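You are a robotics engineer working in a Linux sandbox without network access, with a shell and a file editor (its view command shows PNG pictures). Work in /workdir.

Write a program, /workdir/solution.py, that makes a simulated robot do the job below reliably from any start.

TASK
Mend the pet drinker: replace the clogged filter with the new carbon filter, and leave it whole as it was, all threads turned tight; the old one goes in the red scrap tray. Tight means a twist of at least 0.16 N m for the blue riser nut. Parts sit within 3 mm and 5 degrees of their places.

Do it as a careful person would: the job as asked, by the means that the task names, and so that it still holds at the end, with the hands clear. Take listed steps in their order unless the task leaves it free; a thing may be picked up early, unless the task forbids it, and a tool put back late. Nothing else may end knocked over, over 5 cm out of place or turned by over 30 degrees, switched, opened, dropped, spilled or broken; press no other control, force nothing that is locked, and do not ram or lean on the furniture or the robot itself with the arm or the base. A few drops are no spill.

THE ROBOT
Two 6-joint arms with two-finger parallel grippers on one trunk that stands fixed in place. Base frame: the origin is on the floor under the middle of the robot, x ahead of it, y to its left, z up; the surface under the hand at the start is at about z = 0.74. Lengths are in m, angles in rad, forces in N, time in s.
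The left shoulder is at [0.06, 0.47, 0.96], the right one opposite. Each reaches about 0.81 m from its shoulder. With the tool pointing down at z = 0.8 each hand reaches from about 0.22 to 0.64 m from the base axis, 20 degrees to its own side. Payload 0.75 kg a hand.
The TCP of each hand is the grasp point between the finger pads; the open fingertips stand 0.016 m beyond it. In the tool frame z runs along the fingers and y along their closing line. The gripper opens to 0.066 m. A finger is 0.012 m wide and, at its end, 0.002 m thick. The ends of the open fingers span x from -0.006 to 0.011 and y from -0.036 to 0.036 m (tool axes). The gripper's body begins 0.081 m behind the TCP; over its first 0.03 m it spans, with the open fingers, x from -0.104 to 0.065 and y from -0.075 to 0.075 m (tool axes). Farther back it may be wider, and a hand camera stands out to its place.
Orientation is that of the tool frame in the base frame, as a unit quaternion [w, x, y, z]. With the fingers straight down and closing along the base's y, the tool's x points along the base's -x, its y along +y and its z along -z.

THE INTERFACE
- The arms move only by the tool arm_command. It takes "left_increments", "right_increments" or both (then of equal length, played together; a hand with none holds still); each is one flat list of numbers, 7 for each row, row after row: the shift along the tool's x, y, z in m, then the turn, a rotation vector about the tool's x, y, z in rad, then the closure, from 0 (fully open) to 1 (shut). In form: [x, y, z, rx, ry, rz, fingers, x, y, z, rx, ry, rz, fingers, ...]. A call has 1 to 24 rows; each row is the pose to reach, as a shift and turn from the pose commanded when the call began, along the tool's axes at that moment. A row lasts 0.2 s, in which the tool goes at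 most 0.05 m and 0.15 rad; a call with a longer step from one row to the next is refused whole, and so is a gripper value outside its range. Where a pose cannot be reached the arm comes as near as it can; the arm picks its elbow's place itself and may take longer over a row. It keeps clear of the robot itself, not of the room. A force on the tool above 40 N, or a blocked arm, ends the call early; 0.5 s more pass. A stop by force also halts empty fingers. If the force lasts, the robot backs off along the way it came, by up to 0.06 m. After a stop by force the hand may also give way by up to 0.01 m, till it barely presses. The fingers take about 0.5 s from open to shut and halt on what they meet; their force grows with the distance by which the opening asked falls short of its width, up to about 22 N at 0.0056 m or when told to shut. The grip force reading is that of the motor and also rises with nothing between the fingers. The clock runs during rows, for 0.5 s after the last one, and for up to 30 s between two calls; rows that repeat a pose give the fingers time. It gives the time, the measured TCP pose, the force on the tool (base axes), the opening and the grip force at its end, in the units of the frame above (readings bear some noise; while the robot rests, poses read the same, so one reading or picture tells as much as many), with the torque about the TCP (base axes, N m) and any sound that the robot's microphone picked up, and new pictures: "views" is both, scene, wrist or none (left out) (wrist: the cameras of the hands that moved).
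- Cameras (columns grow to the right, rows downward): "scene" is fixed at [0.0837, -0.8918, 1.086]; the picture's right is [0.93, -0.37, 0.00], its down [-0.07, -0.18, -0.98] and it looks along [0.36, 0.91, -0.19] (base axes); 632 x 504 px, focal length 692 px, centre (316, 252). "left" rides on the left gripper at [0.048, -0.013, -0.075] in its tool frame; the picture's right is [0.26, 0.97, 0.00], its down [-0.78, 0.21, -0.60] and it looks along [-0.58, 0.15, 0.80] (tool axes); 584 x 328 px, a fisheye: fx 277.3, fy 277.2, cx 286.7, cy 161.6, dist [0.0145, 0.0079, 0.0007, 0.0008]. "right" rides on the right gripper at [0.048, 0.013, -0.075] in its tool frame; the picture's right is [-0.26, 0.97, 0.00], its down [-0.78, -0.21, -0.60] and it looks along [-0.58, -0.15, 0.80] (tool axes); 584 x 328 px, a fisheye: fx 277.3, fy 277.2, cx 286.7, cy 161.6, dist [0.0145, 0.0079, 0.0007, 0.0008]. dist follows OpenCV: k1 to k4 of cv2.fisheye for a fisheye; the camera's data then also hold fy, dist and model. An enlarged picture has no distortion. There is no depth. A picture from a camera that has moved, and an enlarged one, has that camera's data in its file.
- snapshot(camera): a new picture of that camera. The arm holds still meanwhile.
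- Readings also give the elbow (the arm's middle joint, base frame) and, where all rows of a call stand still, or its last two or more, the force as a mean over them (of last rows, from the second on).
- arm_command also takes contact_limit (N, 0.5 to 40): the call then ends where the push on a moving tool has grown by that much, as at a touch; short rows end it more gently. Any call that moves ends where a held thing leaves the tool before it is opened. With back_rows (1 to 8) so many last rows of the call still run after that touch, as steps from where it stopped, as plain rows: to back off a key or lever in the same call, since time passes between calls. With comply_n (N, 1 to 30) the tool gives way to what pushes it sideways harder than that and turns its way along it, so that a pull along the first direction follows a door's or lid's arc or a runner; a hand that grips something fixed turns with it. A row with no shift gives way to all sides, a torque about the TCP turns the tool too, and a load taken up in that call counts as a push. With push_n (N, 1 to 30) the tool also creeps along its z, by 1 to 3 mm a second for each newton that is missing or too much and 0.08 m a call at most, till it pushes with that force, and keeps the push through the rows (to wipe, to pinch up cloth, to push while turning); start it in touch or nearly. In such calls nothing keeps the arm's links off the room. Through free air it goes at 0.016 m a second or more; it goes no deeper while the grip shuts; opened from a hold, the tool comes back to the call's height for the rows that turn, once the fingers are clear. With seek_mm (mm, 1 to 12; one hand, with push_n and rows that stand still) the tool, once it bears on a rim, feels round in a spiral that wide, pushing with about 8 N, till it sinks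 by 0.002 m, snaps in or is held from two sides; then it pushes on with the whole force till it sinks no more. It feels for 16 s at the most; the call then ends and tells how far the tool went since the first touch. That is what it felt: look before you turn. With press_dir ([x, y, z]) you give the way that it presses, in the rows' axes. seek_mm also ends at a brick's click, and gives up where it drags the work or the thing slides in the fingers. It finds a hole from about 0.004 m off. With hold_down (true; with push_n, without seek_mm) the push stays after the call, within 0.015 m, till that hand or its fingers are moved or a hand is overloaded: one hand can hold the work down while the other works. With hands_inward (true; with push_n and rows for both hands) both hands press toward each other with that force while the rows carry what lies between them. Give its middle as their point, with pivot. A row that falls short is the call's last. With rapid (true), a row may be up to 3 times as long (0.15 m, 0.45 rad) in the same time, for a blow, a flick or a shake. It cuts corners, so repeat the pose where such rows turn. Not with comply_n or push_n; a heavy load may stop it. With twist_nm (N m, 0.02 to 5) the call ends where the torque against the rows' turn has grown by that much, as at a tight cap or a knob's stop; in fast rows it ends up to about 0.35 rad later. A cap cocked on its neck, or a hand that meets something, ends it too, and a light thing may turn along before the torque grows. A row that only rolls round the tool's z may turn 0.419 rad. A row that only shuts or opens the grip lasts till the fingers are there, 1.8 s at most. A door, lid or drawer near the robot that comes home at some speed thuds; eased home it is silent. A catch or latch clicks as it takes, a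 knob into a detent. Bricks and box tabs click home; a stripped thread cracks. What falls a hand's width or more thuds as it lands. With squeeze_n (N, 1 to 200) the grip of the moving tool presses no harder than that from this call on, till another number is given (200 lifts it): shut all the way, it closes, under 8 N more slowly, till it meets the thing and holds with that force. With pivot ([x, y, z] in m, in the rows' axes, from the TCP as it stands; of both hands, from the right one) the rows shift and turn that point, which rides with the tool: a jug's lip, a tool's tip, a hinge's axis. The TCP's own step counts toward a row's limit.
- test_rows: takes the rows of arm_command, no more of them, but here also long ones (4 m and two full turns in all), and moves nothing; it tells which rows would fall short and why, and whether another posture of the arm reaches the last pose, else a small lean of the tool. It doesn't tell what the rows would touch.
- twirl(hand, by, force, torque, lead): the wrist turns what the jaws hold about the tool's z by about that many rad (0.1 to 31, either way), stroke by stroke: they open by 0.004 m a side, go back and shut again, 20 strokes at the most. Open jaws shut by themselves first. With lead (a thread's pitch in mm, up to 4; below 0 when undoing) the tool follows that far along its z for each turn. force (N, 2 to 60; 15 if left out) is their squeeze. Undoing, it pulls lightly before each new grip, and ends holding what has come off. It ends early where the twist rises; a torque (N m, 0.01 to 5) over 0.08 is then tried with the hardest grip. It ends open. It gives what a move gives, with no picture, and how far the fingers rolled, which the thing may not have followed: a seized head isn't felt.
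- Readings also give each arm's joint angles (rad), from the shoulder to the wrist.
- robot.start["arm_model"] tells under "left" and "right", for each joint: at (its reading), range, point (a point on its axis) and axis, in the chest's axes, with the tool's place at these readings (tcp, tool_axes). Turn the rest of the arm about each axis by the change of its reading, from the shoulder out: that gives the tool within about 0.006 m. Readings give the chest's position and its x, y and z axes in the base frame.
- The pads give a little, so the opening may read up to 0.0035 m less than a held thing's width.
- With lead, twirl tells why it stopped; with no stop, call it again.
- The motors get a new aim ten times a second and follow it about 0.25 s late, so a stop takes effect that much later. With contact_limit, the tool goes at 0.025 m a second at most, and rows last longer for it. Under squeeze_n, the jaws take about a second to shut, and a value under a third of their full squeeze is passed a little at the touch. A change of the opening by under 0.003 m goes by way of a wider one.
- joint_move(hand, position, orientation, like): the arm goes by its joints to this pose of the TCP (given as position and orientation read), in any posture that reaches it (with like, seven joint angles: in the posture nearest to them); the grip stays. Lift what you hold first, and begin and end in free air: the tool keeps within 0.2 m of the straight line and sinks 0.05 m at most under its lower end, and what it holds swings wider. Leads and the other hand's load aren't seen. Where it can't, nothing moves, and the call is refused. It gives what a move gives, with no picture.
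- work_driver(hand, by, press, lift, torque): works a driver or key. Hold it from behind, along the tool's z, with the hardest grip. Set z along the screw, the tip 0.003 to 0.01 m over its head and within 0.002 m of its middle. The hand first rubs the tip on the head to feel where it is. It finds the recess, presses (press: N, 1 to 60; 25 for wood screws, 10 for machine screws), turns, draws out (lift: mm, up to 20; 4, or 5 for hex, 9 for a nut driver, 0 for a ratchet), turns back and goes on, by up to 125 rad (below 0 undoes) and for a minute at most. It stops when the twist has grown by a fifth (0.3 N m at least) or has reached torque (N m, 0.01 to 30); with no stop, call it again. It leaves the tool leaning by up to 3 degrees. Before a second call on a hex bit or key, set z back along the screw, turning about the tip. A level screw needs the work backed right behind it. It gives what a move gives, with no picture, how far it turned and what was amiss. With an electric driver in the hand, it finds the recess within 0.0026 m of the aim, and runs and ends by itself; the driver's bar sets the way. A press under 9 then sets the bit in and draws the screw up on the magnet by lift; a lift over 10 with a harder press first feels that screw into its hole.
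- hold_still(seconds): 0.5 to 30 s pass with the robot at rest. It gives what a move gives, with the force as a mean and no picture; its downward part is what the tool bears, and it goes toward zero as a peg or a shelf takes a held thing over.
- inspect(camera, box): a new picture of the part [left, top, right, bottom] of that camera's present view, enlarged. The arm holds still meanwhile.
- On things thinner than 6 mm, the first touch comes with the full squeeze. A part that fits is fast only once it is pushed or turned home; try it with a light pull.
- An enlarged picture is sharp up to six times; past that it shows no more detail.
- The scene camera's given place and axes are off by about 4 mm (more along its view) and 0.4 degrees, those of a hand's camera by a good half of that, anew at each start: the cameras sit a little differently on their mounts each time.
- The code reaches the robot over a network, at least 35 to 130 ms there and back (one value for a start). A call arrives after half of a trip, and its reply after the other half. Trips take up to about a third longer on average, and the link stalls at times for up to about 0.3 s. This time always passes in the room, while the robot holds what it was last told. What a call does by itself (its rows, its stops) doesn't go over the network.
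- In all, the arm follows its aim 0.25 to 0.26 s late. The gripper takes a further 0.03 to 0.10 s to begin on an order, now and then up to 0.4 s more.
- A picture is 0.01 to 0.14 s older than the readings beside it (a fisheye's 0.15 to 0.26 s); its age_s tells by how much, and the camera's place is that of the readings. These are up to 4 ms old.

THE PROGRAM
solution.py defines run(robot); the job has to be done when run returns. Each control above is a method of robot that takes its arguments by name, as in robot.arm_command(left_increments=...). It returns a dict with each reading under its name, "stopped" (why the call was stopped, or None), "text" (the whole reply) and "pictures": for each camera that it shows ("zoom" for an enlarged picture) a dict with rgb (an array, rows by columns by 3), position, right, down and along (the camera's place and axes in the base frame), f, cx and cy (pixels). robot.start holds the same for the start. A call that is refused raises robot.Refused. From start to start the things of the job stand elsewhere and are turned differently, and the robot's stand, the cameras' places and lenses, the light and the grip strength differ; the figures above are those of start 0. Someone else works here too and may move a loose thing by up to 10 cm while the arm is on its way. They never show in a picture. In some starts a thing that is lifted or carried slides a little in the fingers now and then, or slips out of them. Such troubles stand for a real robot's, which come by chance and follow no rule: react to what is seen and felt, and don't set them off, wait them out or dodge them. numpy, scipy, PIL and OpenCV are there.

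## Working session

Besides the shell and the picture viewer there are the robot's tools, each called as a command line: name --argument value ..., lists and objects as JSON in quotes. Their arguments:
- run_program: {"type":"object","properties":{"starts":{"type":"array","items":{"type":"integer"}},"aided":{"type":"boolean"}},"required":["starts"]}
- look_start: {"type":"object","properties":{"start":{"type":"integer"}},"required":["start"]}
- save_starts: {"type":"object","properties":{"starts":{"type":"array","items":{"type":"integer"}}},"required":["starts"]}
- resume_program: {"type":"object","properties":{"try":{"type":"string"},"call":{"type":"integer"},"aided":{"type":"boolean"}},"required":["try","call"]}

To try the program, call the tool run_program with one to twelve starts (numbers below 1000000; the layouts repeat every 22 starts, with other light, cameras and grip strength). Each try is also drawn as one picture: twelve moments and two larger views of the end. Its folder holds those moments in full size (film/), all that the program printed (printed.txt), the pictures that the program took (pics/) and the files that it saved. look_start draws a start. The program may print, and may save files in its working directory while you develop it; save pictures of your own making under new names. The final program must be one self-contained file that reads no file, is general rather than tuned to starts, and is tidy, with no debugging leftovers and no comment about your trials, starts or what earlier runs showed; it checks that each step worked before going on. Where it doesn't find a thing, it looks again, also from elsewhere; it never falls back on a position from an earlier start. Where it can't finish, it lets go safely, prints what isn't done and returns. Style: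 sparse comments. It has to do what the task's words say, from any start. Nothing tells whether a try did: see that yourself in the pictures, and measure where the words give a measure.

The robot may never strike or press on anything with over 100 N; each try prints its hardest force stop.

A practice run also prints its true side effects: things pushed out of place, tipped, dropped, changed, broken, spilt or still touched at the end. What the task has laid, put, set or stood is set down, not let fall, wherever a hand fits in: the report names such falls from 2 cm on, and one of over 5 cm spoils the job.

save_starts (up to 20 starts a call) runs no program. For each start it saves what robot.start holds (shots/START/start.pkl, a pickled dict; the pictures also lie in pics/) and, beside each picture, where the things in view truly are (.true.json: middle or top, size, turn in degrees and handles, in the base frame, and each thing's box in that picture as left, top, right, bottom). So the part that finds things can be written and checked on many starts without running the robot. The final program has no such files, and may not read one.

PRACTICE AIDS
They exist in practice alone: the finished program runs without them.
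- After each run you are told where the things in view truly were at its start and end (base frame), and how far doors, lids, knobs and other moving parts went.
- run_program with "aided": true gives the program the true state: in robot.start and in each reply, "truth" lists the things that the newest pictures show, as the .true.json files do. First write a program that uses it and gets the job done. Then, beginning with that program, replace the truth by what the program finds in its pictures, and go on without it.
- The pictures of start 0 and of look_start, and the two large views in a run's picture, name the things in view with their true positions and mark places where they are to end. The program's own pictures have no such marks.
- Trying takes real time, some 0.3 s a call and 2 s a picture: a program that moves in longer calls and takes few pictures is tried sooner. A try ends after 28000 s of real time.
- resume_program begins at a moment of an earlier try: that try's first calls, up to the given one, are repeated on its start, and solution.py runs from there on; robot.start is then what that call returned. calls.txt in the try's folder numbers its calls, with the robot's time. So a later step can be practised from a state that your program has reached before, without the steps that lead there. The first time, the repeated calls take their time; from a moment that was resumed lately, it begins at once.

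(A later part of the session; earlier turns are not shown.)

```bash
cd /workdir && cat src/a_geom.py src/b_arm.py
```

```text
"""Mends the pet drinker: takes it apart, swaps the filter and puts it together again."""
from contextlib import suppress
from itertools import islice

import cv2
import numpy as np
from scipy.ndimage import map_coordinates, maximum_filter1d
from scipy.optimize import least_squares
from scipy.spatial.transform import Rotation

MM = 1e-3
UP = np.array([0.0, 0.0, 1.0])
DOWN = np.diag([-1.0, 1.0, -1.0])
TIP = 16 * MM
FULL_OPENING = 66 * MM
CLOSE_UP, WIDE = [150, 0, 430, 240], [110, 0, 470, 230]


class Trouble(Exception):
    """The job cannot go on."""


class Setback(Trouble):
    """A step went wrong and may be tried again."""


class Slip(Setback):
    """The held part has left the fingers."""


def rot(vector):
    return Rotation.from_rotvec(vector).as_matrix()


def rotvec(matrix):
    return Rotation.from_matrix(matrix).as_rotvec()


def orthonormal(matrix):
    u, _, v = np.linalg.svd(matrix)
    return u @ v


def wrap(angle, period=2 * np.pi):
    return (angle + period / 2) % period - period / 2


def flat(a, b):
    return float(np.hypot(a[0] - b[0], a[1] - b[1]))


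def at(place, z):
    return np.array([place[0], place[1], z])


def circle(radius, z, count=48, phase=0.0):
    a = phase + np.arange(count) * 2 * np.pi / count
    return np.c_[radius * np.cos(a), radius * np.sin(a), np.full(count, z)]


def camera_axes(picture):
    return orthonormal(np.array([picture['right'], picture['down'], picture['along']]).T)


class View:
    """A picture together with the pose of its camera."""

    def __init__(self, picture, R=None, t=None):
        self.rgb = np.asarray(picture['rgb'])
        self.R = camera_axes(picture) if R is None else R
        self.t = np.array(picture['position']) if t is None else t
        self.f = np.array([picture['f'], picture.get('fy', picture['f'])])
        self.c = np.array([picture['cx'], picture['cy']])
        self.dist = picture.get('dist')
        self.smooth = cv2.GaussianBlur(self.rgb.astype(np.float32), (0, 0), 0.7)
        self.grey = cv2.cvtColor(self.rgb, cv2.COLOR_RGB2GRAY).astype(np.float32)
        self.clear = np.pad(np.ones(np.array(self.grey.shape) - 8, np.uint8), 4)

    def _stretch(self, theta):
        return 1 + sum(k * theta ** (2 * i + 2) for i, k in enumerate(self.dist))

    def project(self, points):
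        X = (np.asarray(points) - self.t) @ self.R
        if self.dist is None:
            return X[..., :2] / np.maximum(X[..., 2:], 1e-4) * self.f + self.c
        r = np.linalg.norm(X[..., :2], axis=-1, keepdims=True) + 1e-12
        theta = np.arctan2(r, X[..., 2:])
        return X[..., :2] / r * theta * self._stretch(theta) * self.f + self.c

    def on_level(self, uv, z):
        xy = (np.asarray(uv, float) - self.c) / self.f
        if self.dist is not None:
            d = theta = np.linalg.norm(xy, axis=-1, keepdims=True) + 1e-12
            for _ in range(8):
                theta = d / self._stretch(theta)
            xy = xy / d * np.tan(np.minimum(theta, 1.5))
        ray = np.concatenate([xy, np.ones_like(xy[..., :1])], -1) @ self.R.T
        return self.t + ray * (z - self.t[2]) / np.minimum(ray[..., 2:], -1e-3)

    def hide(self, corners):
        hull = cv2.convexHull(np.clip(self.project(corners), -9000, 9000).astype(np.int32))
        cv2.fillConvexPoly(self.clear, hull, 0)
        cv2.polylines(self.clear, [hull], True, 0, 13)

    def shows(self, uv):
        return sample(self.clear, uv) > 0

    def scale(self, point):
        """Pixels to the metre at that point."""
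        return self.f[0] / np.linalg.norm(point - self.t)


def sample(image, uv):
    return map_coordinates(image, [uv[..., 1], uv[..., 0]], order=1, mode='nearest')


def find_edges(image, uv, normals, reach):
    """The offset and the strength of the steepest fall (in colour: change) of the image along each normal."""
    steps = np.arange(-reach - 1.5, reach + 1.51, 0.5)
    lines = uv[:, None] + steps[None, :, None] * normals[:, None]
    profile = np.array([sample(channel, lines) for channel in cv2.split(image)])
    fall = profile[..., :-4] - profile[..., 4:]
    fall = fall[0] if len(fall) == 1 else np.linalg.norm(fall, axis=0)
    steps = steps[2:-2]
    k = np.argmax((fall * (1 - 0.4 * (steps / reach) ** 2))[:, 1:-1], axis=1) + 1
    a, b, c = (fall[np.arange(len(k)), k + i] for i in (-1, 0, 1))
    return steps[k] + 0.5 * np.clip(0.5 * (c - a) / np.maximum(2 * b - a - c, 1e-6), -1, 1), b


def unit_normals(tangents):
    n = np.c_[tangents[:, 1], -tangents[:, 0]]
    return n / (np.linalg.norm(n, axis=1, keepdims=True) + 1e-9)


JOINTS = [0, 1, 3, 4, 5, 6]
PLAY = np.array([4, 10.5, 7, 1.2, 2.3, 4.5]) * 1e-3
# Outline of the fingertips in the left hand's camera, from each finger's inner face, in mm.
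FINGER_EDGES = {
    -1: [((10.25, -7.3, 3.6), (10.25, -3.3, 7.3)), ((7.0, 0, 16), (-0.2, 0, 16)), ((-1.9, 0, 14), (-3.45, 0, -3))],
    1: [((10.25, 2.6, 7.6), (10.25, 7.3, 4.15)), ((-0.2, 0, 16), (7.0, 0, 16)), ((-5.15, 0, -1.5), (-2.05, 0, 14))],
}
FINGER_HULL = np.array([(9, 0, 16), (-2, 0, 16), (10.5, 0, 10), (10.5, 36, -23), (-7, 0, -40), (-7, 30, -50)]) * MM


def hand_points(opening):
    """Points on the underside of the hand, in the tool frame."""
    body = [(x, y, -81) for x in np.linspace(-104, 65, 9) for y in np.linspace(-75, 75, 8)]
    camera = [(x, y, -68) for x in (40, 65) for y in (-25, 0, 25)]
    fingers = [(x, side * (opening / MM / 2 + 3 + min(42, 0.68 * up)), 16 - up)
               for x in (-6, 11) for side in (-1, 1) for up in range(0, 90, 10)]
    return np.array(body + camera + fingers + [(0, 0, 16)]) * MM


def yaw_of(R):
    return float(np.arctan2(-R[0, 1], R[1, 1]))


def posture(yaw=0.0, lean=0.0):
    """The tool pointing down, turned by yaw, with its fingers leaning forward."""
    return rot([0, 0, yaw]) @ rot([0, -lean, 0]) @ DOWN


class Arm:
    """One arm, moved in corrected coordinates and with the joints' friction allowed for."""

    def __init__(self, robot, side):
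        self.robot, self.side = robot, side
        start = robot.start
        model = start['arm_model'][side]
        chest = np.array(start['chest position'])
        self.zero = np.array(model['at'])[JOINTS]
        self.limits = np.array(model['range'])[JOINTS]
        self.points = np.array(model['point'])[JOINTS] + chest
        self.axes = np.array(model['axis'])[JOINTS]
        self.axes /= np.linalg.norm(self.axes, axis=1, keepdims=True)
        self.home = np.array(model['tcp']) + chest, orthonormal(np.array(model['tool_axes']).T)
        self.shoulder = self.points[1]
        self.turn_error, self.shift_error = np.eye(3), np.zeros(3)
        self.closure, self.held, self.foot, self.mounted, self.told = 0.0, None, None, False, ''
        self.read(start)
        self.aim = self.q.copy()
        picture = start['pictures'][side]
        self.camera_R = self.read_R.T @ camera_axes(picture)
        self.camera_t = self.read_R.T @ (picture['position'] - self.read_p)
        self.lens = View(picture, self.camera_R, self.camera_t)

    def read(self, reply):
        self.stopped = reply['stopped']
        self.told += reply['text']
        self.q = np.array(reply[self.side + '_joint angles'])[JOINTS]
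        self.read_p = np.array(reply[self.side + '_position'])
        self.read_R = Rotation.from_quat(np.roll(reply[self.side + '_orientation'], -1)).as_matrix()
        self.opening = reply[self.side + '_opening']
        self.push, self.twist = reply[self.side + '_ft_force'][2], reply[self.side + '_ft_torque'][2]

    @property
    def p(self):
        return self.read_p + self.shift_error

    @property
    def R(self):
        return self.turn_error @ self.read_R

    @property
    def yaw(self):
        return yaw_of(self.R)

    @property
    def load(self):
        """Where the foot of the held part is."""
        return self.p + self.R @ self.foot

    def forward(self, q):
        R, t, axes, points = np.eye(3), np.zeros(3), [], []
        for axis, point, turn in zip(self.axes, self.points, rot(self.axes * (q - self.zero)[:, None])):
            axes.append(R @ axis)
            points.append(R @ point + t)
            t, R = t + R @ (point - turn @ point), R @ turn
        p = R @ self.home[0] + t
        return p, R @ self.home[1], np.r_[np.cross(axes, p - np.array(points)).T, np.array(axes).T]

    def joints_for(self, p, R, q):
        p, R = p - self.shift_error, self.turn_error.T @ R
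        low, high = self.limits[:, 0] + 0.03, self.limits[:, 1] - 0.03
        low[2] = 0.25
        weight = np.array([1, 1, 1, 0.1, 0.1, 0.1])
        for _ in range(25):
            p1, R1, J = self.forward(q)
            error, J = np.r_[p - p1, rotvec(R @ R1.T)] * weight, J * weight[:, None]
            if np.abs(error).max() < 2e-5:
                break
            damped = J.T @ J + 2e-5 * np.eye(6)
            step = np.linalg.solve(damped, J.T @ error)
            stuck = ((q <= low) & (step < 0)) | ((q >= high) & (step > 0))
            step = np.linalg.solve(damped + np.diag(1e3 * stuck), J.T @ error)
            q = np.clip(q + step * min(1, 0.3 / np.abs(step).max()), low, high)
        return q

    def reaches(self, p, R):
        q = self.joints_for(p, R, self.zero)
        p1, R1, _ = self.forward(q)
        return q[2] > 0.5 and np.linalg.norm(p1 + self.shift_error - p) < MM and np.linalg.norm(rotvec(self.turn_error @ R1 @ R.T)) < 0.01

    def command(self, rows, **options):
        self.read(self.robot.arm_command(**{self.side + '_increments': [float(x) for x in np.ravel(rows)]}, **options))
        if self.stopped:
            self.aim = self.q.copy()
        if self.held and (self.opening < self.held.hub - 6 * MM or 'left the tool' in (self.stopped or '')):
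            part, self.held = self.held, None
            raise Slip(f'the {part.name} slipped out of the fingers')

    def send(self, aims, closure=None, **options):
        """Plays joint aims as rows of arm_command."""
        self.closure = self.closure if closure is None else closure
        for first in range(0, len(aims), 24):
            p0, R0, _ = self.forward(self.aim)
            poses = [self.forward(q) for q in aims[first:first + 24]]
            self.aim = aims[first:first + 24][-1].copy()
            self.command([[*(R0.T @ (p - p0)), *rotvec(R0.T @ R), self.closure] for p, R, _ in poses], **options)
            if self.stopped:
                return

    def follow(self, path, closure=None, touching=False, **options):
        """Runs along joint positions; each joint's aim leads it by its friction."""
        before, last, aim = self.q.copy(), self.q, self.aim.copy()
        way, aims = np.zeros(6), []
        for q in path:
            going = np.abs(q - last) > 7e-4
            way = np.where(going, np.sign(q - last), way)
            last = np.where(going, q, last)
            goal = np.where(way == 0, aim, last + way * PLAY)
            (p0, R0, _), (p1, R1, _) = self.forward(aim), self.forward(goal)
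            count = int(max(np.linalg.norm(p1 - p0) / 0.045, np.linalg.norm(rotvec(R1 @ R0.T)) / 0.14)) + 1
            aims += [aim + (goal - aim) * (k + 1) / count for k in range(count)]
            aim = goal
        self.send(aims + [aim], closure, **options)
        if touching:
            return
        if self.stopped:
            raise Setback(f'the {self.side} hand met something')
        moved = (self.q - before) * way > 2.5e-3
        likely = np.where(moved, self.q + way * PLAY, np.clip(self.aim, self.q - PLAY, self.q + PLAY))
        self.aim += (likely - self.aim) * (0.9 if np.abs(last - before).max() > 0.1 else 0.6)

    def move(self, *poses, step=0.03, **options):
        """Goes along straight lines through the poses."""
        q, path = self.q, []
        p0, R0, _ = self.forward(q)
        offset = p0 - self.read_p
        p0, R0 = self.p, self.turn_error @ R0
        for p1, R1 in poses:
            turn = rotvec(R1 @ R0.T)
            count = int(max(np.linalg.norm(p1 - p0) / step, np.linalg.norm(turn) / 0.12)) + 1
            for k in np.arange(1, count + 1) / count:
                q = self.joints_for(p0 + (p1 - p0) * k + offset, rot(turn * k) @ R0, q)
                path.append(q)
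            p0, R0 = p1, R1
        self.follow(path, **options)

    def settle(self, p, R, across=MM, height=1.5 * MM):
        """Small corrections, for which the hand may lean a little."""
        weight = 1 / np.array([0.3 * MM, 0.3 * MM, 0.5 * height, 0.015, 0.015, 0.01])
        firmness = np.diag(1 / np.array([3e-3, 3e-3, 3e-3, 0.01, 0.015, 0.05]) ** 2)
        for _ in range(4):
            error = np.r_[p - self.p, rotvec(R @ self.R.T)]
            if np.hypot(*error[:2]) < across and abs(error[2]) < height and np.abs(error[3:]).max() < 0.025:
                return
            error[2] *= abs(error[2]) > height
            if np.linalg.norm(error[:3]) > 4 * MM or np.abs(error[3:]).max() > 0.04:
                self.move((self.p + error[:3], R))
                continue
            J = self.forward(self.q)[2] * weight[:, None]
            self.follow([self.q + 0.8 * np.linalg.solve(J.T @ J + firmness, J.T @ (error * weight))])

    def lower(self, place, firm=4.0, beyond=2 * MM, **options):
        """Lowers the held part's foot to the place, or until it bears on something. Tells whether it bears."""
        R, z = self.R, place[2]
        for _ in range(4):
            self.move((at(place, z - beyond) - R @ self.foot, R), step=0.003 + (self.load[2] - z) / 12, touching=True, **options)
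            if self.push > firm or self.stopped:
                return True
            if self.load[2] < place[2]:
                break
            z -= max(self.load[2] - place[2], 1.5 * MM)
        return False

    def circle_down(self, place, radius):
        """Lowers the held part's foot to the place while the wrist moves it round in small circles."""
        q, foot = self.q, self.R @ self.foot
        p, R, J = self.forward(q)
        wrist = (J[:3] + np.cross(J[3:].T, foot).T)[:2, 3:5]
        path = []
        for k, z in enumerate(np.linspace(self.load[2], place[2], 24)[1:], 1):
            q = self.joints_for(at(place, z) - foot + p - self.read_p, self.turn_error @ R, q)
            sway = np.linalg.solve(wrist, radius * np.array([np.cos(0.9 * k), np.sin(0.9 * k)]))
            path.append(q + np.r_[0, 0, 0, sway, 0] * (k < 23))
        self.follow(path, touching=True)

    def roll(self, angle, rise=0.0, step=0.3, **options):
        """Turns the wrist alone, anticlockwise as seen from above."""
        count = int(abs(angle) / step) + 1
        p, R, _ = self.forward(self.aim)
        self.aim = self.joints_for(p + self.shift_error - R[:, 2] * rise, self.turn_error @ R, self.aim)
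        self.aim[5] += angle
        self.command([[0, 0, -rise * k, 0, 0, -angle * k, self.closure] for k in np.r_[np.arange(1, count + 1) / count, 1]], **options)

    def open(self, opening):
        self.held = None
        self.send([self.aim], float(np.clip(1 - opening / FULL_OPENING, 0, 1)))

    def grasp(self, part):
        self.open(0)
        if abs(self.opening - part.hub) > 3 * MM:
            raise Setback(f'the fingers did not close on the {part.name}')
        self.held = part

    def view_of(self, picture):
        view = View(picture, self.R @ self.camera_R, self.p + self.R @ self.camera_t)
        for sign in (-1, 1):
            view.hide(self.p + (FINGER_HULL + [0, self.opening / 2, 0]) * [1, sign, 1] @ self.R.T)
        return view

    def picture(self, box):
        if self.q[2] < 0.55:  # A nearly straight arm takes a moment to come to rest.
            self.read(self.robot.hold_still(seconds=1.2))
        reply = self.robot.inspect(camera=self.side, box=[int(x) for x in box])
        self.told += reply['text']
        return reply['pictures']['zoom']

    def look(self, toward=None):
        box = np.array(WIDE)
        if toward is not None:
            column = self.lens.project(self.R.T @ (toward - self.p))[0]
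            box[[0, 2]] += int(np.clip(column - box[[0, 2]].mean(), -box[0], self.lens.grey.shape[1] - box[2]))
        return self.view_of(self.picture(box))

    def hide_load(self, view):
        view.hide(self.load + np.r_[circle(self.held.radius, 0), circle(self.held.radius, 0.7 * self.held.height)])
        return view

    def level(self, found, z):
        """Corrects the readings by a part that is known to lie level at the height z."""
        fix = rot(np.cross(found.axis, UP))
        p = self.p + fix @ (found.p - self.p)
        self.turn_error = fix @ self.turn_error
        self.shift_error[2] += z - p[2]
        return at(p, z)

    def find_mount(self):
        """Finds the camera's place on the hand from the open fingertips in its picture."""
        if self.mounted:
            return
        mirror = np.array([1, 1 if self.side == 'left' else -1, 1])
        view = View(self.picture(CLOSE_UP), self.camera_R, self.camera_t)
        points, ahead = [], []
        for sign, edges in FINGER_EDGES.items():
            for a, b in np.array(edges) * MM + [0, sign * self.opening / 2, 0]:
                points += [(a + (b - a) * k) * mirror for k in np.linspace(0, 1, 10)]
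                ahead += [(b - a) * mirror * 0.01] * 10
        points = np.array(points)
        normals = unit_normals(view.project(points + ahead) - view.project(points)) * mirror[1]
        dark = -np.log(cv2.GaussianBlur(view.grey, (0, 0), 0.8) + 60)
        shifts = np.mgrid[-11:11.1:0.7, -9:9.1:0.7, -14:14.1:1.4].reshape(3, -1).T * MM
        uv = view.project(points - shifts[:, None])
        shift = shifts[np.argmax((sample(dark, uv - 3 * normals) - sample(dark, uv + 3 * normals)).sum(1))]
        for reach in (5, 3):
            uv = view.project(points - shift)
            offsets, strength = find_edges(-view.grey, uv, normals, reach)
            good = strength > 12
            if good.mean() < 0.7:
                return
            found = uv + offsets[:, None] * normals
            fit = least_squares(lambda s: ((view.project(points - s * MM) - found) * normals).sum(1)[good],
                                shift / MM, loss='soft_l1', f_scale=0.5)
            shift = fit.x * MM
        if np.median(np.abs(fit.fun)) < 1.2:
            self.camera_t, self.mounted = self.camera_t + shift, True
```

```bash
cd /workdir && cat src/c_see.py
```

```text
BOARD, RISER_TOP = 0.749, 0.895
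ROUND = np.arange(96) * np.pi / 48
LOBED = 1 + 0.074 * np.cos(8 * ROUND)
SQUARE = (np.cos(ROUND + np.pi / 4) ** 12 + np.sin(ROUND + np.pi / 4) ** 12) ** (-1 / 12)


def tint(*weights):
    return lambda rgb: rgb @ np.array(weights, np.float32) / (rgb.sum(-1) + 40)


ORANGE, GREEN, BLUE, RED = tint(1, 0, -1), tint(-0.5, 1, -0.5), tint(-1, 0, 1), tint(1, -1, 0)


def whiteness(rgb):
    return 0.5 * np.log(cv2.morphologyEx(rgb.min(-1), cv2.MORPH_CLOSE, np.ones((5, 5), np.uint8)) + 60)


class Part:
    """A thing's shape. Lengths are given in mm and heights count from its foot.

    profile: radius and height of the rings that make its outline; swell: their shape, if not round
    marks: radius, height and number of each ring of dark marks; fold: how often its look repeats in a turn
    hollow: radius within its rim; hub: width where it is gripped; tips: height of the fingertips then; mouth: height of its bore's lower end
    """

    def __init__(self, name, radius, height, seat=BOARD, hollow=0, hub=0, tips=0, mouth=0, fold=0,
                 colour=None, edge=None, profile=(), swell=1, pattern=0, upright=5, marks=(), mark_size=0):
        self.name, self.seat, self.fold, self.upright = name, seat, fold, upright
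        self.colour, self.edge = colour, edge or colour
        self.radius, self.height, self.hollow, self.hub, self.tips, self.mouth, self.pattern, self.mark_size = (
            np.array([radius, height, hollow, hub, tips, mouth, pattern, mark_size]) * MM)
        self.marks = [(r * MM, z * MM, count) for r, z, count in marks]
        self.rings = np.array([circle(r * MM * swell, z * MM, 96) for r, z in profile])


CAP = Part('cap', 11, 17, 0.888, hub=21, tips=3, upright=200, colour=ORANGE, profile=[(11, 0), (11, 12.5), (9.8, 14.3), (5, 16.3)])
LEAF = Part('leaf', 31, 14, 0.873, hub=23, tips=9.5, fold=8, colour=GREEN, profile=[(29, 0), (29, 3)], swell=LOBED, pattern=29)
NUT = Part('nut', 17, 13, 0.860, hub=32, tips=3, upright=200, colour=BLUE, profile=[(16.6, 0), (16.6, 12.5)])
DISH = Part('dish', 87, 17, 0.843, hollow=76, hub=27, tips=8, fold=24, marks=[(66.6, 3, 24)], mark_size=8)
SIEVE = Part('sieve', 62, 22, 0.821, hub=25, tips=14, mouth=8, fold=6, mark_size=5,
             marks=[(22, 9, 12), (30, 8.3, 18), (38, 7.5, 24), (46, 6.5, 30)])
OLD = Part('clogged filter', 55, 22, 0.807, hub=25, tips=13.5, fold=6, colour=ORANGE, edge=whiteness,
           profile=[(55, 0), (55, 10)], pattern=49)
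NEW = Part('new filter', 55, 22, 0.807, hub=25, tips=13.5, fold=6, colour=whiteness, profile=[(55, 0), (55, 10)], pattern=35)
TANK = Part('tank', 85, 85, upright=500, colour=BLUE, profile=[(83, 3), (85, 85)])
TRAY = Part('tray', 90, 30, fold=4, upright=300, colour=RED, profile=[(70, 0), (71, 30)], swell=SQUARE, pattern=84)


class Sighting:
    """Where a part's foot is, and how the part is turned."""

    def __init__(self, x, support):
        self.p, self.yaw, self.support = np.array(x[:3]), x[5], support
        self.axis = rot([x[3], x[4], 0])[:, 2]
        self.tilt = float(np.degrees(np.arccos(min(1.0, self.axis[2]))))


def placed(points, x):
    return points @ (rot([x[3], x[4], 0]) @ rot([0, 0, x[5]])).T + x[:3]


def refine(misses, x, pull):
    """Least squares in which large misses count for little."""
    for _ in range(3):
        weight = 1 / np.hypot(1, misses(x) / max(0.7, 1.5 * np.median(np.abs(misses(x)))))
        x = least_squares(lambda y: np.r_[misses(y) * weight, pull(y)], x, x_scale=[1, 1, 1, 20, 20, 20], max_nfev=3).x
    return x


def dark_spots(view, size):
    """Middles of the dark marks narrower than size pixels on a lighter ground."""
    k = int(size) // 2 * 2 + 3
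    grey = cv2.GaussianBlur(view.grey, (0, 0), 0.6)
    ground = cv2.morphologyEx(grey, cv2.MORPH_CLOSE, np.ones((k, k), np.uint8))
    depth = 1 - grey / (ground + 1)
    deepest = cv2.dilate(depth, np.ones((5, 5), np.uint8))
    count, labels, stats, _ = cv2.connectedComponentsWithStats(((depth > np.maximum(0.2, deepest / 2)) & (ground > 45)).astype(np.uint8))
    spots = []
    for i in range(1, count):
        x, y, w, h, area = stats[i]
        box = np.s_[max(y - 1, 0):y + h + 1, max(x - 1, 0):x + w + 1]
        if area < 3 + (size / 9) ** 2 or max(w, h) > 2 * k or not view.clear[box].all():
            continue
        weight = cv2.dilate((labels[box] == i).astype(np.uint8), np.ones((3, 3))) * np.clip(depth[box] - 0.1, 0, 1)
        rows, columns = np.indices(weight.shape)
        spots.append(np.array([(columns * weight).sum(), (rows * weight).sum()]) / weight.sum() + [x - 1, y - 1])
    return np.array(spots).reshape(-1, 2)


def fit_marks(view, part, spots, x):
    model = np.concatenate([circle(*ring) for ring in part.marks])
    for tolerance in np.array([0.75, 0.5, 0.25, 0.12, 0.09]) * part.mark_size:
        uv = view.project(placed(model, x))
        gaps = np.linalg.norm(uv[:, None] - spots[None], axis=2)
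        good = gaps.min(1) < tolerance * view.scale(x[:3]) + 0.3
        if good.sum() < 7 * len(part.marks):
            return None
        seen = spots[gaps.argmin(1)[good]]
        x = refine(lambda y: (view.project(placed(model[good], y)) - seen).ravel(), x, lambda y: y[3:5] * 2)
    around = placed(model[:, None] + circle(0.8 * part.mark_size, 0, 8), x)
    return Sighting(x, good.sum() / (view.shows(view.project(around)).all(1) | good).sum())


def see_marks(view, part, near, spread):
    """Sightings of a part by its rings of marks."""
    radius, height, _ = part.marks[-1]
    spots = dark_spots(view, part.mark_size * view.f[0] / max(view.t[2] - near[2], 0.07))
    spots = spots[np.linalg.norm(view.on_level(spots, near[2] + height)[:, :2] - near[:2], axis=1) < spread + part.radius]
    P = view.on_level(spots, near[2] + height)[:, :2]
    i, j = np.triu_indices(len(P), 1)
    length = np.linalg.norm(P[j] - P[i], axis=1)
    i, j, length = (a[(length > 0.6 * radius) & (length < 1.7 * radius)] for a in (i, j, length))
    middle, across = (P[i] + P[j]) / 2, unit_normals(P[j] - P[i]) * np.sqrt(radius ** 2 - length ** 2 / 4)[:, None]
    centres = np.r_[middle + across, middle - across]
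    centres = centres[np.linalg.norm(centres - near[:2], axis=1) < spread]
    centres = centres[::len(centres) // 3000 + 1]
    yaws = np.arange(24) * 2 * np.pi / part.fold / 24
    score = np.zeros((len(centres), len(yaws)))
    for radius, height, count in part.marks:
        d = view.on_level(spots, near[2] + height)[None, :, :2] - centres[:, None]
        off = (np.linalg.norm(d, axis=2) - radius) / (0.6 * part.mark_size)
        beat = np.exp(1j * count * np.arctan2(d[..., 1], d[..., 0]) - off ** 2).sum(1)
        score += (beat[:, None] * np.exp(-1j * count * yaws)).real
    for _ in range(6 if len(centres) else 0):
        k, turn = np.unravel_index(np.argmax(score), score.shape)
        yield fit_marks(view, part, spots, np.r_[centres[k], near[2], 0, 0, yaws[turn]])
        score[np.linalg.norm(centres - centres[k], axis=1) < 0.5 * part.mark_size] = -1


def likely_places(view, part, shade, near, spread):
    """Places where a round patch of the part's size and colour stands out, best first."""
    cell = part.radius / 8
    steps = np.arange(-int(spread / cell) - 12, int(spread / cell) + 13) * cell
    grid = np.dstack([*np.meshgrid(steps, steps), np.full((len(steps),) * 2, part.rings[:2, 0, 2].max())]) + near
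    uv = view.project(grid)
    seen = view.shows(uv).astype(np.float32)
    values = sample(shade, uv)
    plan = np.maximum(values - np.median(values[seen > 0] if seen.any() else 0), 0) * seen
    r = np.hypot(*np.mgrid[-12:13, -12:13])
    inner, outer = (cv2.filter2D(plan, -1, ring / ring.sum()) / (cv2.filter2D(seen, -1, ring / ring.sum()) + 0.2)
                    for ring in ((r > 4) & (r < 7.9), (r > 8.5) & (r < 11)))
    score = np.where(np.linalg.norm(grid[..., :2] - near[:2], axis=2) < spread, inner - outer, -1)
    peaks = (score == cv2.dilate(score, np.ones((5, 5)))) & (score > 0.03)
    return [at(p, near[2]) for p in grid[peaks][np.argsort(-score[peaks])[:5]]]


def pattern_yaw(view, part, shade, x):
    uv = view.project(placed(circle(part.pattern, part.rings[-1, 0, 2], 240), np.r_[x[:5], 0]))
    seen = view.shows(uv)
    values = sample(shade, uv) * seen
    beat = (values - values.sum() / max(seen.sum(), 1)) * seen * np.exp(1j * part.fold * np.arange(240) * np.pi / 120)
    return np.angle(beat.sum()) / part.fold


def fit_outline(view, part, shade, place):
    x = np.r_[place, 0, 0, 0]
    for step, reach in enumerate(np.array([3, 2, 1, 0.5, 0.4]) * (1.1 * MM + part.radius / 22)):
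        if part.fold and step < 4:
            x[5] = pattern_yaw(view, part, shade, x)
        rings = view.project(placed(part.rings, x))
        normals = unit_normals(np.roll(rings[0], 1, 0) - np.roll(rings[0], -1, 0))
        points = part.rings[np.argmax((rings * normals).sum(-1), 0), np.arange(96)]
        uv = view.project(placed(points, x))
        offsets, strength = find_edges(shade, uv, normals, max(reach * view.scale(x[:3]), 2.5))
        found = uv + offsets[:, None] * normals
        found += find_edges(view.smooth, found, normals, 2)[0][:, None] * normals
        seen = view.shows(uv)
        good = seen & view.shows(found) & (strength > max(0.025, 0.3 * np.percentile(strength * seen, 80)))
        if good.sum() < 20:
            return None

        def misses(y):
            return ((view.project(placed(points, y)) - found) * normals).sum(1)[good]

        firm = np.array([150, *part.upright * np.ones(2)]) * (8 if step < 2 else 1)
        x = refine(misses, x, lambda y, yaw=x[5]: np.r_[(y[2:5] - [place[2], 0, 0]) * firm, y[5] - yaw])
    close = np.abs(misses(x)) < 0.7 + (0.7 * MM + part.radius / 200) * view.scale(x[:3])
    return Sighting(x, close.sum() / max(seen.sum(), 36))


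def soiled(view, filter_seen):
    """Tells whether a filter's pad is browner than its white rim."""
    tints = []
    for ring in circle(48 * MM, 9 * MM), circle(53 * MM, 10 * MM):
        uv = view.project(filter_seen.p + ring @ rot(np.cross(UP, filter_seen.axis)).T)
        tints.append(np.median(sample(ORANGE(view.smooth), uv)[view.shows(uv)]))
    return tints[0] - tints[1] > 0.06


def see_outline(view, part, near, spread):
    """Sightings of a part by its outline."""
    rgb = view.smooth
    edge = part.edge(rgb)
    for place in [near] + likely_places(view, part, part.colour(rgb), near, spread):
        found = fit_outline(view, part, edge, place)
        if found and 0.3 < found.support < 0.9:
            found = max(found, fit_outline(view, part, edge, at(found.p, near[2])) or found, key=lambda s: s.support)
        if found and part.edge is whiteness and soiled(view, found) != (part is OLD):
            continue
        yield found


def see(view, part, near, spread=0.015, rise=0.012):
    """The part within spread of near and within rise of that height, or None."""
    near, enough = np.array(near, float), 0.62 if spread < 0.05 or part.marks else 0.75
    for found in (see_marks if part.marks else see_outline)(view, part, near, spread):
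        if found and found.support > enough and flat(found.p, near) < spread + 0.005 and abs(found.p[2] - near[2]) < rise:
            return found
    return None
```

```bash
cd /workdir && sed -n 1,420p src/d_job.py
```

```text
# The drinker's board, and the places on it that are tried first, from the drinker's axis.
BOARD_SPAN = np.array([(-0.195, -0.4), (0.135, 0.4)])
HANDOVER = (-0.14, -0.08)
PLACES = {CAP: (-0.11, 0.33), LEAF: (-0.04, 0.345), NUT: (0.04, 0.345), DISH: (0.04, 0.21), SIEVE: (-0.128, 0.195)}
LEANS = np.radians([0, 10, 17, 24, 31])
HOVER = RISER_TOP + 0.04
TRAY_FLOOR = BOARD + 4 * MM
DISH_FLOOR = DISH.seat + 3 * MM
LEAD = 2 * MM / (2 * np.pi)
THREAD = 12 * MM
WRIST = 2.85
TIGHT = 0.26


class Job:
    def __init__(self, robot):
        self.robot = robot
        self.left, self.right = Arm(robot, 'left'), Arm(robot, 'right')
        self.stack, self.loose, self.yaws = [OLD, SIEVE, DISH, NUT, LEAF, CAP], {}, {}
        self.tank = self.middle = self.dish_yaw = self.busy = None
        self.tank_turn, self.doubted = 0.0, False
        self.to_do = [(self.remove, part) for part in self.stack[::-1]] + [(self.scrap, OLD)]
        self.to_do += [(self.fit, part) for part in (NEW, SIEVE, DISH, NUT, LEAF, CAP)] + [(self.scrap, OLD)]

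    # Room to move

    def obstacles(self, but=None):
        """Everything on the board, as upright tubes: middle, inner radius, outer radius and top."""
        places = [(part, place) for part, place in self.loose.items() if part is not but]
        things = []
        if self.tank is not None:
            places += [(part, at(self.tank, part.seat)) for part in self.stack + [TANK]]
            things += [(self.tank, 0, 7 * MM, RISER_TOP)]
        for part, place in places:
            things += [(place, part.hollow, part.radius, place[2] + part.height)]
            if part.hollow:
                things += [(place, 0, part.radius, place[2] + 3 * MM), (place, 0, part.hub / 2, place[2] + part.height * (part.hub > 0))]
        return things

    def lowest(self, points, p, gap, but=None):
        """The least height of the TCP over p at which these points, given from it, touch nothing."""
        z = BOARD - points[:, 2].min()
        for middle, inner, outer, top in self.obstacles(but):
            distance = np.linalg.norm(points[:, :2] + p[:2] - middle[:2], axis=1)
            over = (distance > inner - gap) & (distance < outer + gap)
            if over.any():
                z = max(z, top - points[over, 2].min())
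        return z

    def rest(self, arm):
        side = np.sign(arm.shoulder[1])
        self.travel(arm, np.array([0.42, side * 0.45, 0.97]), posture())

    def travel(self, arm, p, R):
        """Goes to the pose over everything in the way, and no higher than that takes."""
        other, self.busy = self.busy, None
        if other not in (None, arm):
            self.rest(other)
        self.busy = arm
        spin = UP * (yaw_of(R) - arm.yaw)
        tip = rotvec(rot(-spin) @ R @ arm.R.T)
        count = int(max(flat(arm.p, p) / 0.028, np.linalg.norm(spin + tip) / 0.11)) + 2
        poses = [(arm.p + (p - arm.p) * k, rot(spin * k) @ rot(tip * k) @ arm.R) for k in np.linspace(0, 1, count)]
        heights = []
        for p1, R1 in poses:
            points = hand_points(arm.opening if arm.held else FULL_OPENING) @ R1.T
            if arm.held:
                points = np.r_[points, R1 @ arm.foot + np.concatenate([circle(arm.held.radius * k, 0, 24) for k in (0, 0.3, 0.65, 1)])]
            heights.append(max(self.lowest(points, p1, 0.02, arm.held) + 0.012, BOARD + 0.025 - points[:, 2].min()))
        heights = maximum_filter1d(heights, 3)
        heights[0], heights[-1] = max(heights[0], arm.p[2]), max(heights[-1], p[2])
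        heights = np.minimum(np.maximum.accumulate(heights), np.maximum.accumulate(heights[::-1])[::-1])
        heights = np.maximum(heights, [p1[2] for p1, _ in poses])
        poses = [(at(p1, z), R1) for (p1, R1), z in zip(poses, heights)]
        arm.move(poses[0], *poses, poses[-1], (p, R), step=0.035, closure=None if arm.held else 0)

    def grip_pose(self, part, place, R):
        lean = np.hypot(*R[:2, 2])
        return place + UP * (part.tips + (4 + 4 * lean) * MM) - R @ [8 * MM * lean, 0, TIP - 4 * MM]

    def hold(self, arm, part, place, lean=0.0, slack=0.0):
        """An orientation in which the hand can work on the part at that place, or None."""
        outward = np.arctan2(*(place - arm.shoulder)[1::-1])
        farther = rot(UP * outward)[:, 0] * slack
        for yaw in np.radians([0, 20, -20, 40, -40, 65, -65, 90, -90, 115, -115]) + (outward if lean else 0):
            R = posture(yaw, lean)
            p, points = self.grip_pose(part, place, R), hand_points(part.hub + 0.022) @ R.T
            if (abs(yaw) < 2.2 and self.lowest(points[points[:, 2] > 0], p, 0.008 + slack / 2, part) < p[2] - 0.004
                    and self.lowest(points, p, 0.001 + slack / 2, part) < p[2] + 0.004
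                    and p[0] + points[:, 0].max() + slack < self.middle[0] + BOARD_SPAN[1, 0] + 0.06):
                return R if np.hypot(*p[:2]) > 0.22 + slack and all(arm.reaches(p + farther + UP * up, R) for up in (0, 0.05)) else None
        return None

    def leans(self, arm, part, *places, slack=0.005):
        """The leans with which the hand can work at all these places, least first."""
        return (lean for lean in LEANS if all(self.hold(arm, part, place, lean, slack) is not None for place in places))

    def serves(self, arm, part, place, slack=0.005):
        """The lean with which that hand can take the part from there to where it belongs, or None."""
        if arm is self.left:
            return None if self.hold(arm, part, place, 0, slack) is None else 0.0
        tray = self.loose.pop(TRAY)
        lean = next(self.leans(arm, part, place, at(tray, TRAY_FLOOR), slack=slack), None)
        self.loose[TRAY] = tray
        return lean

    def free_spot(self, part, arm, lean=0.0, taker=None):
        """A place where this hand can put the part down and from which the taker can carry on."""
        low, high = self.middle + BOARD_SPAN + np.array([[1], [-1]]) * (0.6 * part.radius + 0.015)
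        spots = np.mgrid[low[0]:high[0]:0.005, low[1]:high[1]:0.005].reshape(2, -1).T
        for middle, _, radius, _ in self.obstacles(part):
            spots = spots[np.linalg.norm(spots - middle[:2], axis=1) > radius + part.radius + 0.014]
        for hand in arm, taker or arm:
            spots = spots[np.linalg.norm(spots - hand.shoulder[:2], axis=1) < (0.575 if hand is self.left else 0.635)]
        wish = self.middle + (PLACES.get(part, HANDOVER) if taker is not self.right else HANDOVER)
        spots = spots[np.argsort(np.linalg.norm(spots - wish, axis=1))]
        while len(spots):
            spot = at(spots[0], BOARD)
            if self.hold(arm, part, spot, lean, 0.01) is not None and (not taker or self.serves(taker, part, spot, 0.012) is not None):
                return spot
            spots = spots[np.linalg.norm(spots - spots[0], axis=1) > 0.012]
        return None

    # Looking

    def sight(self, view, part, near, spread=0.015, rise=0.012):
        if part in self.stack and part is not CAP:
            view.hide(at(self.tank, 0) + np.r_[circle(7 * MM, part.seat + part.height), circle(7 * MM, RISER_TOP)])
        found = see(view, part, near, spread, rise)
        return found if found and found.p[0] < self.middle[0] + BOARD_SPAN[1, 0] + 0.03 else None

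    def search(self, part, hint, levels=(BOARD,)):
        """Looks over the board from place to place, beginning at the hint."""
        places = self.middle + np.array([(x, y) for x in (-0.15, -0.02, 0.1) for y in np.arange(-0.36, 0.4, 0.18)])
        order = np.linalg.norm(places - hint[:2], axis=1) + (places[:, 1] * hint[1] < 0)
        for place in [hint[:2], *places[np.argsort(order)]]:
            arm = min(self.left, self.right, key=lambda a: flat(place, a.shoulder))
            out = place - [0.04, 0] - arm.shoulder[:2]
            p = arm.shoulder[:2] + out * min(1, 0.52 / np.linalg.norm(out))
            self.travel(arm, at(p * max(1, 0.25 / np.linalg.norm(p)), 0.95), posture())
            view = arm.look(toward=at(place, BOARD))
            for z in levels:
                near, spread = (place, 0.2) if z == BOARD else (self.tank, TANK.radius)
                found = self.sight(view, part, at(near, z), spread, 0.03)
                if found:
                    return at(found.p, z)
        raise Trouble(f'the {part.name} is nowhere to be seen')

    def see_tank(self, view, spread=0.015):
        """Measures where the drinker stands, by its dish if that is on. Tells whether it was seen."""
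        dish = DISH not in self.loose and self.sight(view, DISH, at(self.tank, DISH.seat), spread, 0.015)
        found = dish or DISH not in self.stack and self.sight(view, TANK, at(self.tank, BOARD), spread, 0.015)
        if dish and self.dish_yaw is not None:
            self.tank_turn += wrap(dish.yaw - self.dish_yaw, 2 * np.pi / DISH.fold)
        if found:
            self.tank, self.dish_yaw = found.p[:2], dish.yaw if dish else None
        return bool(found)

    def over_tank(self):
        """Takes the empty left hand over the riser and measures its place from there."""
        arm = self.left
        for _ in range(5):
            if flat(arm.p, self.tank) > 4 * MM or abs(arm.p[2] - HOVER) > 0.008 or abs(arm.yaw) > 0.1 or arm.closure:
                self.travel(arm, at(self.tank, HOVER), posture())
            view = arm.look()
            if not self.see_tank(view, 0.12):
                self.tank = self.search(TANK, self.tank)[:2]
            elif flat(arm.p, self.tank) < 6 * MM:
                return view
        raise Trouble('the drinker cannot be made out')

    def over(self, arm, part, lean=0.0):
        """Takes the empty hand over a loose part and measures its place from there."""
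        for _ in range(5):
            place = self.loose[part]
            R = self.hold(arm, part, place, lean)
            if R is None:
                raise Setback(f'the {part.name} has to be reached in another way')
            self.travel(arm, self.grip_pose(part, place, R) + UP * 0.04, R)
            arm.find_mount()
            view = arm.look()
            found = self.sight(view, part, place, 0.04, 0.02) or self.sight(view, part, place, 0.12, 0.02)
            if not found:
                self.locate(part)
                if part in self.stack:
                    raise Setback(f'the {part.name} is on the riser')
                continue
            if arm is self.right and part.edge is whiteness and place[2] == BOARD and found.tilt < 9:
                self.loose[part] = arm.level(found, BOARD)
                if found.tilt < 1.5 and flat(found.p, place) < 0.012:
                    return self.loose[part], R
                continue
            self.loose[part] = at(found.p, place[2])
            if flat(found.p, place) < 0.012:
                height = np.clip(found.p[2], place[2] - 0.012, place[2] + (0.02 if part.fold else 1.5 * MM))
                return at(found.p, height), rot(np.cross(UP, found.axis) * (part.fold > 0 and found.tilt > 3)) @ R
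        raise Setback(f'the {part.name} does not keep its place')

    def over_tray(self, R, height):
        """Takes the right hand over the tray and measures its place from there."""
        arm = self.right
        for _ in range(3):
            tray = self.loose[TRAY]
            self.travel(arm, self.grip_pose(OLD, at(tray, TRAY_FLOOR), R) + UP * height, R)
            view = arm.look()
            found = self.sight(view, TRAY, tray, 0.04, 0.025)
            self.loose[TRAY] = at(found.p, BOARD) if found else self.search(TRAY, tray)
            if found and flat(found.p, tray) < 0.015:
                return view
        raise Setback('the tray does not keep its place')

    def locate(self, part):
        """Finds a part that is not where it was thought to be."""
        hint = self.loose.pop(part, self.tank)
        self.stack = [other for other in self.stack if other is not part]
        if flat(hint, self.tank) < 0.2:
            self.travel(self.left, at(self.tank, HOVER), posture())
            view = self.left.look()
            self.see_tank(view, 0.04)
            if self.sight(view, part, at(self.tank, part.seat + 0.005), 0.006, 0.013):
                return self.stack.append(part)
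        self.loose[part] = self.search(part, hint, [BOARD, DISH_FLOOR if DISH in self.stack else part.seat + 0.02])

    def in_hand(self, arm, view=None):
        """Measures how the held part sits in the fingers."""
        found = see(view or arm.look(), arm.held, arm.load, 0.01, 0.012)
        if found:
            arm.foot = arm.R.T @ (found.p - arm.p)
        return found

    def survey(self):
        arm = self.left
        found = see(arm.view_of(self.robot.start['pictures']['left']), DISH, at(arm.p, DISH.seat), 0.45, 0.035)
        self.rest(self.right)
        for y in (0.1, 0.25, 0.0, 0.4):
            if not found:
                self.travel(arm, np.array([0.3, y, 1.03]), posture())
                found = see(arm.look(), DISH, at(arm.p, DISH.seat), 0.45, 0.035)
        if not found:
            raise Trouble('the drinker is nowhere to be seen')
        self.tank = self.middle = arm.level(found, DISH.seat)[:2]
        for _ in range(5):
            self.travel(arm, at(self.tank, HOVER), posture())
            arm.find_mount()
            view = arm.look()
            found = next(filter(None, (self.sight(view, DISH, at(self.tank, DISH.seat + z), 0.12, 0.03) for z in (0, 0.012, -0.012))), None)
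            if found:
                self.tank = self.middle = arm.level(found, DISH.seat)[:2]
                if arm.mounted and found.tilt < 0.7 and abs(found.p[2] - DISH.seat) < 2 * MM and flat(arm.p, self.tank) < 0.01:
                    break
        for part, side in (NEW, (-0.1, -0.18)), (TRAY, (0.0, -0.3)):
            self.loose[part] = self.search(part, self.middle + side)
        for lean in islice(self.leans(self.right, NEW, self.loose[NEW], slack=0.02), 1):
            with suppress(Setback):
                self.over(self.right, NEW, lean)

    # Handling

    def grip(self, arm, part, place, R):
        p = self.grip_pose(part, place, R)
        arm.move((at(p, arm.p[2]), R), (p + UP * 0.008, R), closure=1 - (part.hub + 0.02) / FULL_OPENING, step=0.015)
        arm.move((p + UP * MM, R), step=0.004)
        arm.settle(p, R)
        arm.grasp(part)
        arm.foot = arm.R.T @ (place - arm.p)

    def take(self, arm, part, lean=0.0):
        place, R = self.over(arm, part, lean)
        self.grip(arm, part, place, R)
        arm.move((arm.p + UP * 0.02, arm.R), step=0.007)
        return self.in_hand(arm)

    def let_go(self, arm, z):
        arm.open(arm.opening + 0.014)
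        arm.move((at(arm.p, z), arm.R), step=0.015)
        arm.open(FULL_OPENING)

    def set_down(self, arm, spot, R):
        part = arm.held
        self.travel(arm, spot + UP * 0.04 - R @ arm.foot, R)
        found = self.in_hand(arm)
        if found and part.fold and 3 < found.tilt < 20:
            R = rot(np.cross(found.axis, UP)) @ arm.R
        arm.move((spot + UP * 0.009 - R @ arm.foot, R), step=0.012)
        arm.settle(spot + UP * 0.009 - R @ arm.foot, R, across=2 * MM, height=4 * MM)
        arm.lower(spot - UP * 3 * MM, beyond=0, contact_limit=15)
        self.loose[part] = at(arm.load, spot[2])
        self.let_go(arm, arm.p[2] + 0.04)
        found = self.sight(arm.look(), part, self.loose[part])
        if not found:
            raise Setback(f'the {part.name} is not where it was put')
        self.loose[part] = at(found.p, spot[2])

    def park(self, arm, lean=0.0, spot=None):
        """Puts the held part down on a free place of the board."""
        part = arm.held
        for taker in self.right if part is OLD else self.left, arm if arm is self.left else None, None:
            spot = self.free_spot(part, arm, lean, taker) if spot is None else spot
        R = None if spot is None else self.hold(arm, part, spot, lean)
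        if R is None:
            raise Trouble(f'there is no room for the {part.name}')
        self.set_down(arm, spot, R)

    def pass_on(self, part, taker):
        """Moves a part to where the taker can use it."""
        for arm in sorted((self.left, self.right), key=lambda a: a is not self.left):
            for lean in self.leans(arm, part, self.loose[part], slack=0.003):
                spot = self.free_spot(part, arm, lean, taker)
                if spot is not None:
                    self.take(arm, part, lean)
                    return self.park(arm, lean, spot)
        raise Trouble(f'the {part.name} cannot be reached or passed on')

    # The nut

    def regrip_nut(self, wrist, z):
        """Rolls the open hand to that wrist angle and grips the nut about its axis. Returns the nut's height."""
        arm = self.left
        arm.open(0.052)
        arm.roll(wrist - arm.q[5])
        view = arm.look()
        if not self.see_tank(view):
            raise Setback('the drinker is not where it was')
        nut = self.sight(view, NUT, at(self.tank, z), 0.006)
        if nut and abs(nut.p[2] - z) > 2.5 * MM:
            z = float(np.clip(nut.p[2], NUT.seat, NUT.seat + THREAD))
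        arm.settle(self.grip_pose(NUT, at(self.tank, z), DOWN), posture(arm.yaw), across=1.2 * MM, height=2.5 * MM)
        arm.grasp(NUT)
        arm.held = None
        return z

    def unscrew(self, z):
        arm = self.left
        arm.held, straight = None, arm.q[5]
        if z > NUT.seat:  # A nut that has fallen on its thread binds unless it is first turned in a little.
            arm.roll(-0.8, step=0.2, twist_nm=0.15)
        arm.roll(straight + 0.6 - arm.q[5], step=0.08)
        z += 0.6 * LEAD
        for _ in range(12):
            last = z + (straight + WRIST) * LEAD > NUT.seat + THREAD + 0.5 * MM and arm.q[5] < straight
            turn = (straight if last else WRIST) - arm.q[5]
            arm.roll(turn, rise=0.8 * turn * LEAD, twist_nm=0.25)
            if arm.stopped:
                raise Setback('the nut does not turn')
            z += turn * LEAD
            if last:
                low = arm.p[2]
                arm.move((arm.p + UP * 0.006, arm.R), step=0.002, touching=True)
                if arm.push > -7 and arm.p[2] > low + 2 * MM:
                    arm.held = NUT
                    return
                arm.move((at(arm.p, low), arm.R), step=0.003, touching=True)
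                z -= 2 * MM
            z += self.regrip_nut(-WRIST, min(z, NUT.seat + THREAD)) - min(z, NUT.seat + THREAD)
        raise Setback('the nut does not come off')

    def tighten(self):
        arm = self.left
        nut = self.sight(self.over_tank(), NUT, at(self.tank, NUT.seat + THREAD / 2), 0.006)
        if not nut:
            self.locate(NUT)
            raise Setback('the nut is not on the riser')
        z = float(np.clip(nut.p[2] + MM, NUT.seat, NUT.seat + THREAD))
        arm.move((self.grip_pose(NUT, at(self.tank, z), DOWN) + UP * 2 * MM, DOWN), closure=0.2, step=0.012)
        free = [0.08]
        for _ in range(12):
            z = self.regrip_nut(WRIST, z)
            arm.move((arm.p - UP * 2 * MM, arm.R), touching=True)
            while arm.q[5] > 0.1 - WRIST:
                slow = z < NUT.seat + 4 * MM
                before, turn = arm.q[5], max(-WRIST - arm.q[5], -1.45 if slow else -6)
                arm.roll(turn, rise=turn * LEAD, step=0.066 if slow else 0.3, twist_nm=0.11)
                z = max(z + (arm.q[5] - before) * LEAD, NUT.seat)
                if not arm.stopped and arm.twist < np.median(free) + 0.08:
                    free.append(arm.twist)
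                elif self.cinch(np.median(free) + TIGHT, z):
                    self.let_go(arm, HOVER)
                    return arm.roll(-arm.yaw)
        raise Setback('the nut does not go tight')

    def cinch(self, twist, z):
        """Turns on in small steps until the wrist reads that twist. Tells whether it did."""
        arm = self.left
        if arm.q[5] < 0.8 - WRIST:
            self.regrip_nut(0, z)
        arm.move((arm.p - UP * 2 * MM, arm.R), touching=True)
        turn, readings = self.tank_turn, []
        for step in range(14):
            arm.roll(-0.055)
            readings.append(arm.twist)
            if arm.twist > twist + 0.03 or (step and min(readings[-2:]) > twist - 0.02):
                return True
            if step >= 4 and max(readings) < twist - TIGHT + 0.07:
                return False
            if step % 3 == 2:
                self.see_tank(arm.look())
                if abs(self.tank_turn - turn) > 0.2:
                    break
        return np.median(readings[-3:]) > twist - 0.07

    # The steps of the job

    def remove(self, part):
        arm = self.left
        if part not in self.stack:
            if flat(self.loose[part], self.tank) < TANK.radius + part.radius:
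                self.pass_on(part, self.left)
            return
        found = self.sight(self.over_tank(), part, at(self.tank, part.seat + 0.005), 0.006, 0.013)
        if not found:
            self.locate(part)
            raise Setback(f'the {part.name} is not seen on the riser')
        self.yaws.setdefault(NEW if part is OLD else part, found.yaw - self.tank_turn)
        z = part.seat if part is CAP or found.p[2] < part.seat + 4.5 * MM else found.p[2]
        self.grip(arm, part, at(self.tank, z), DOWN)
        if part is NUT:
            self.unscrew(z)
        self.stack.remove(part)
```

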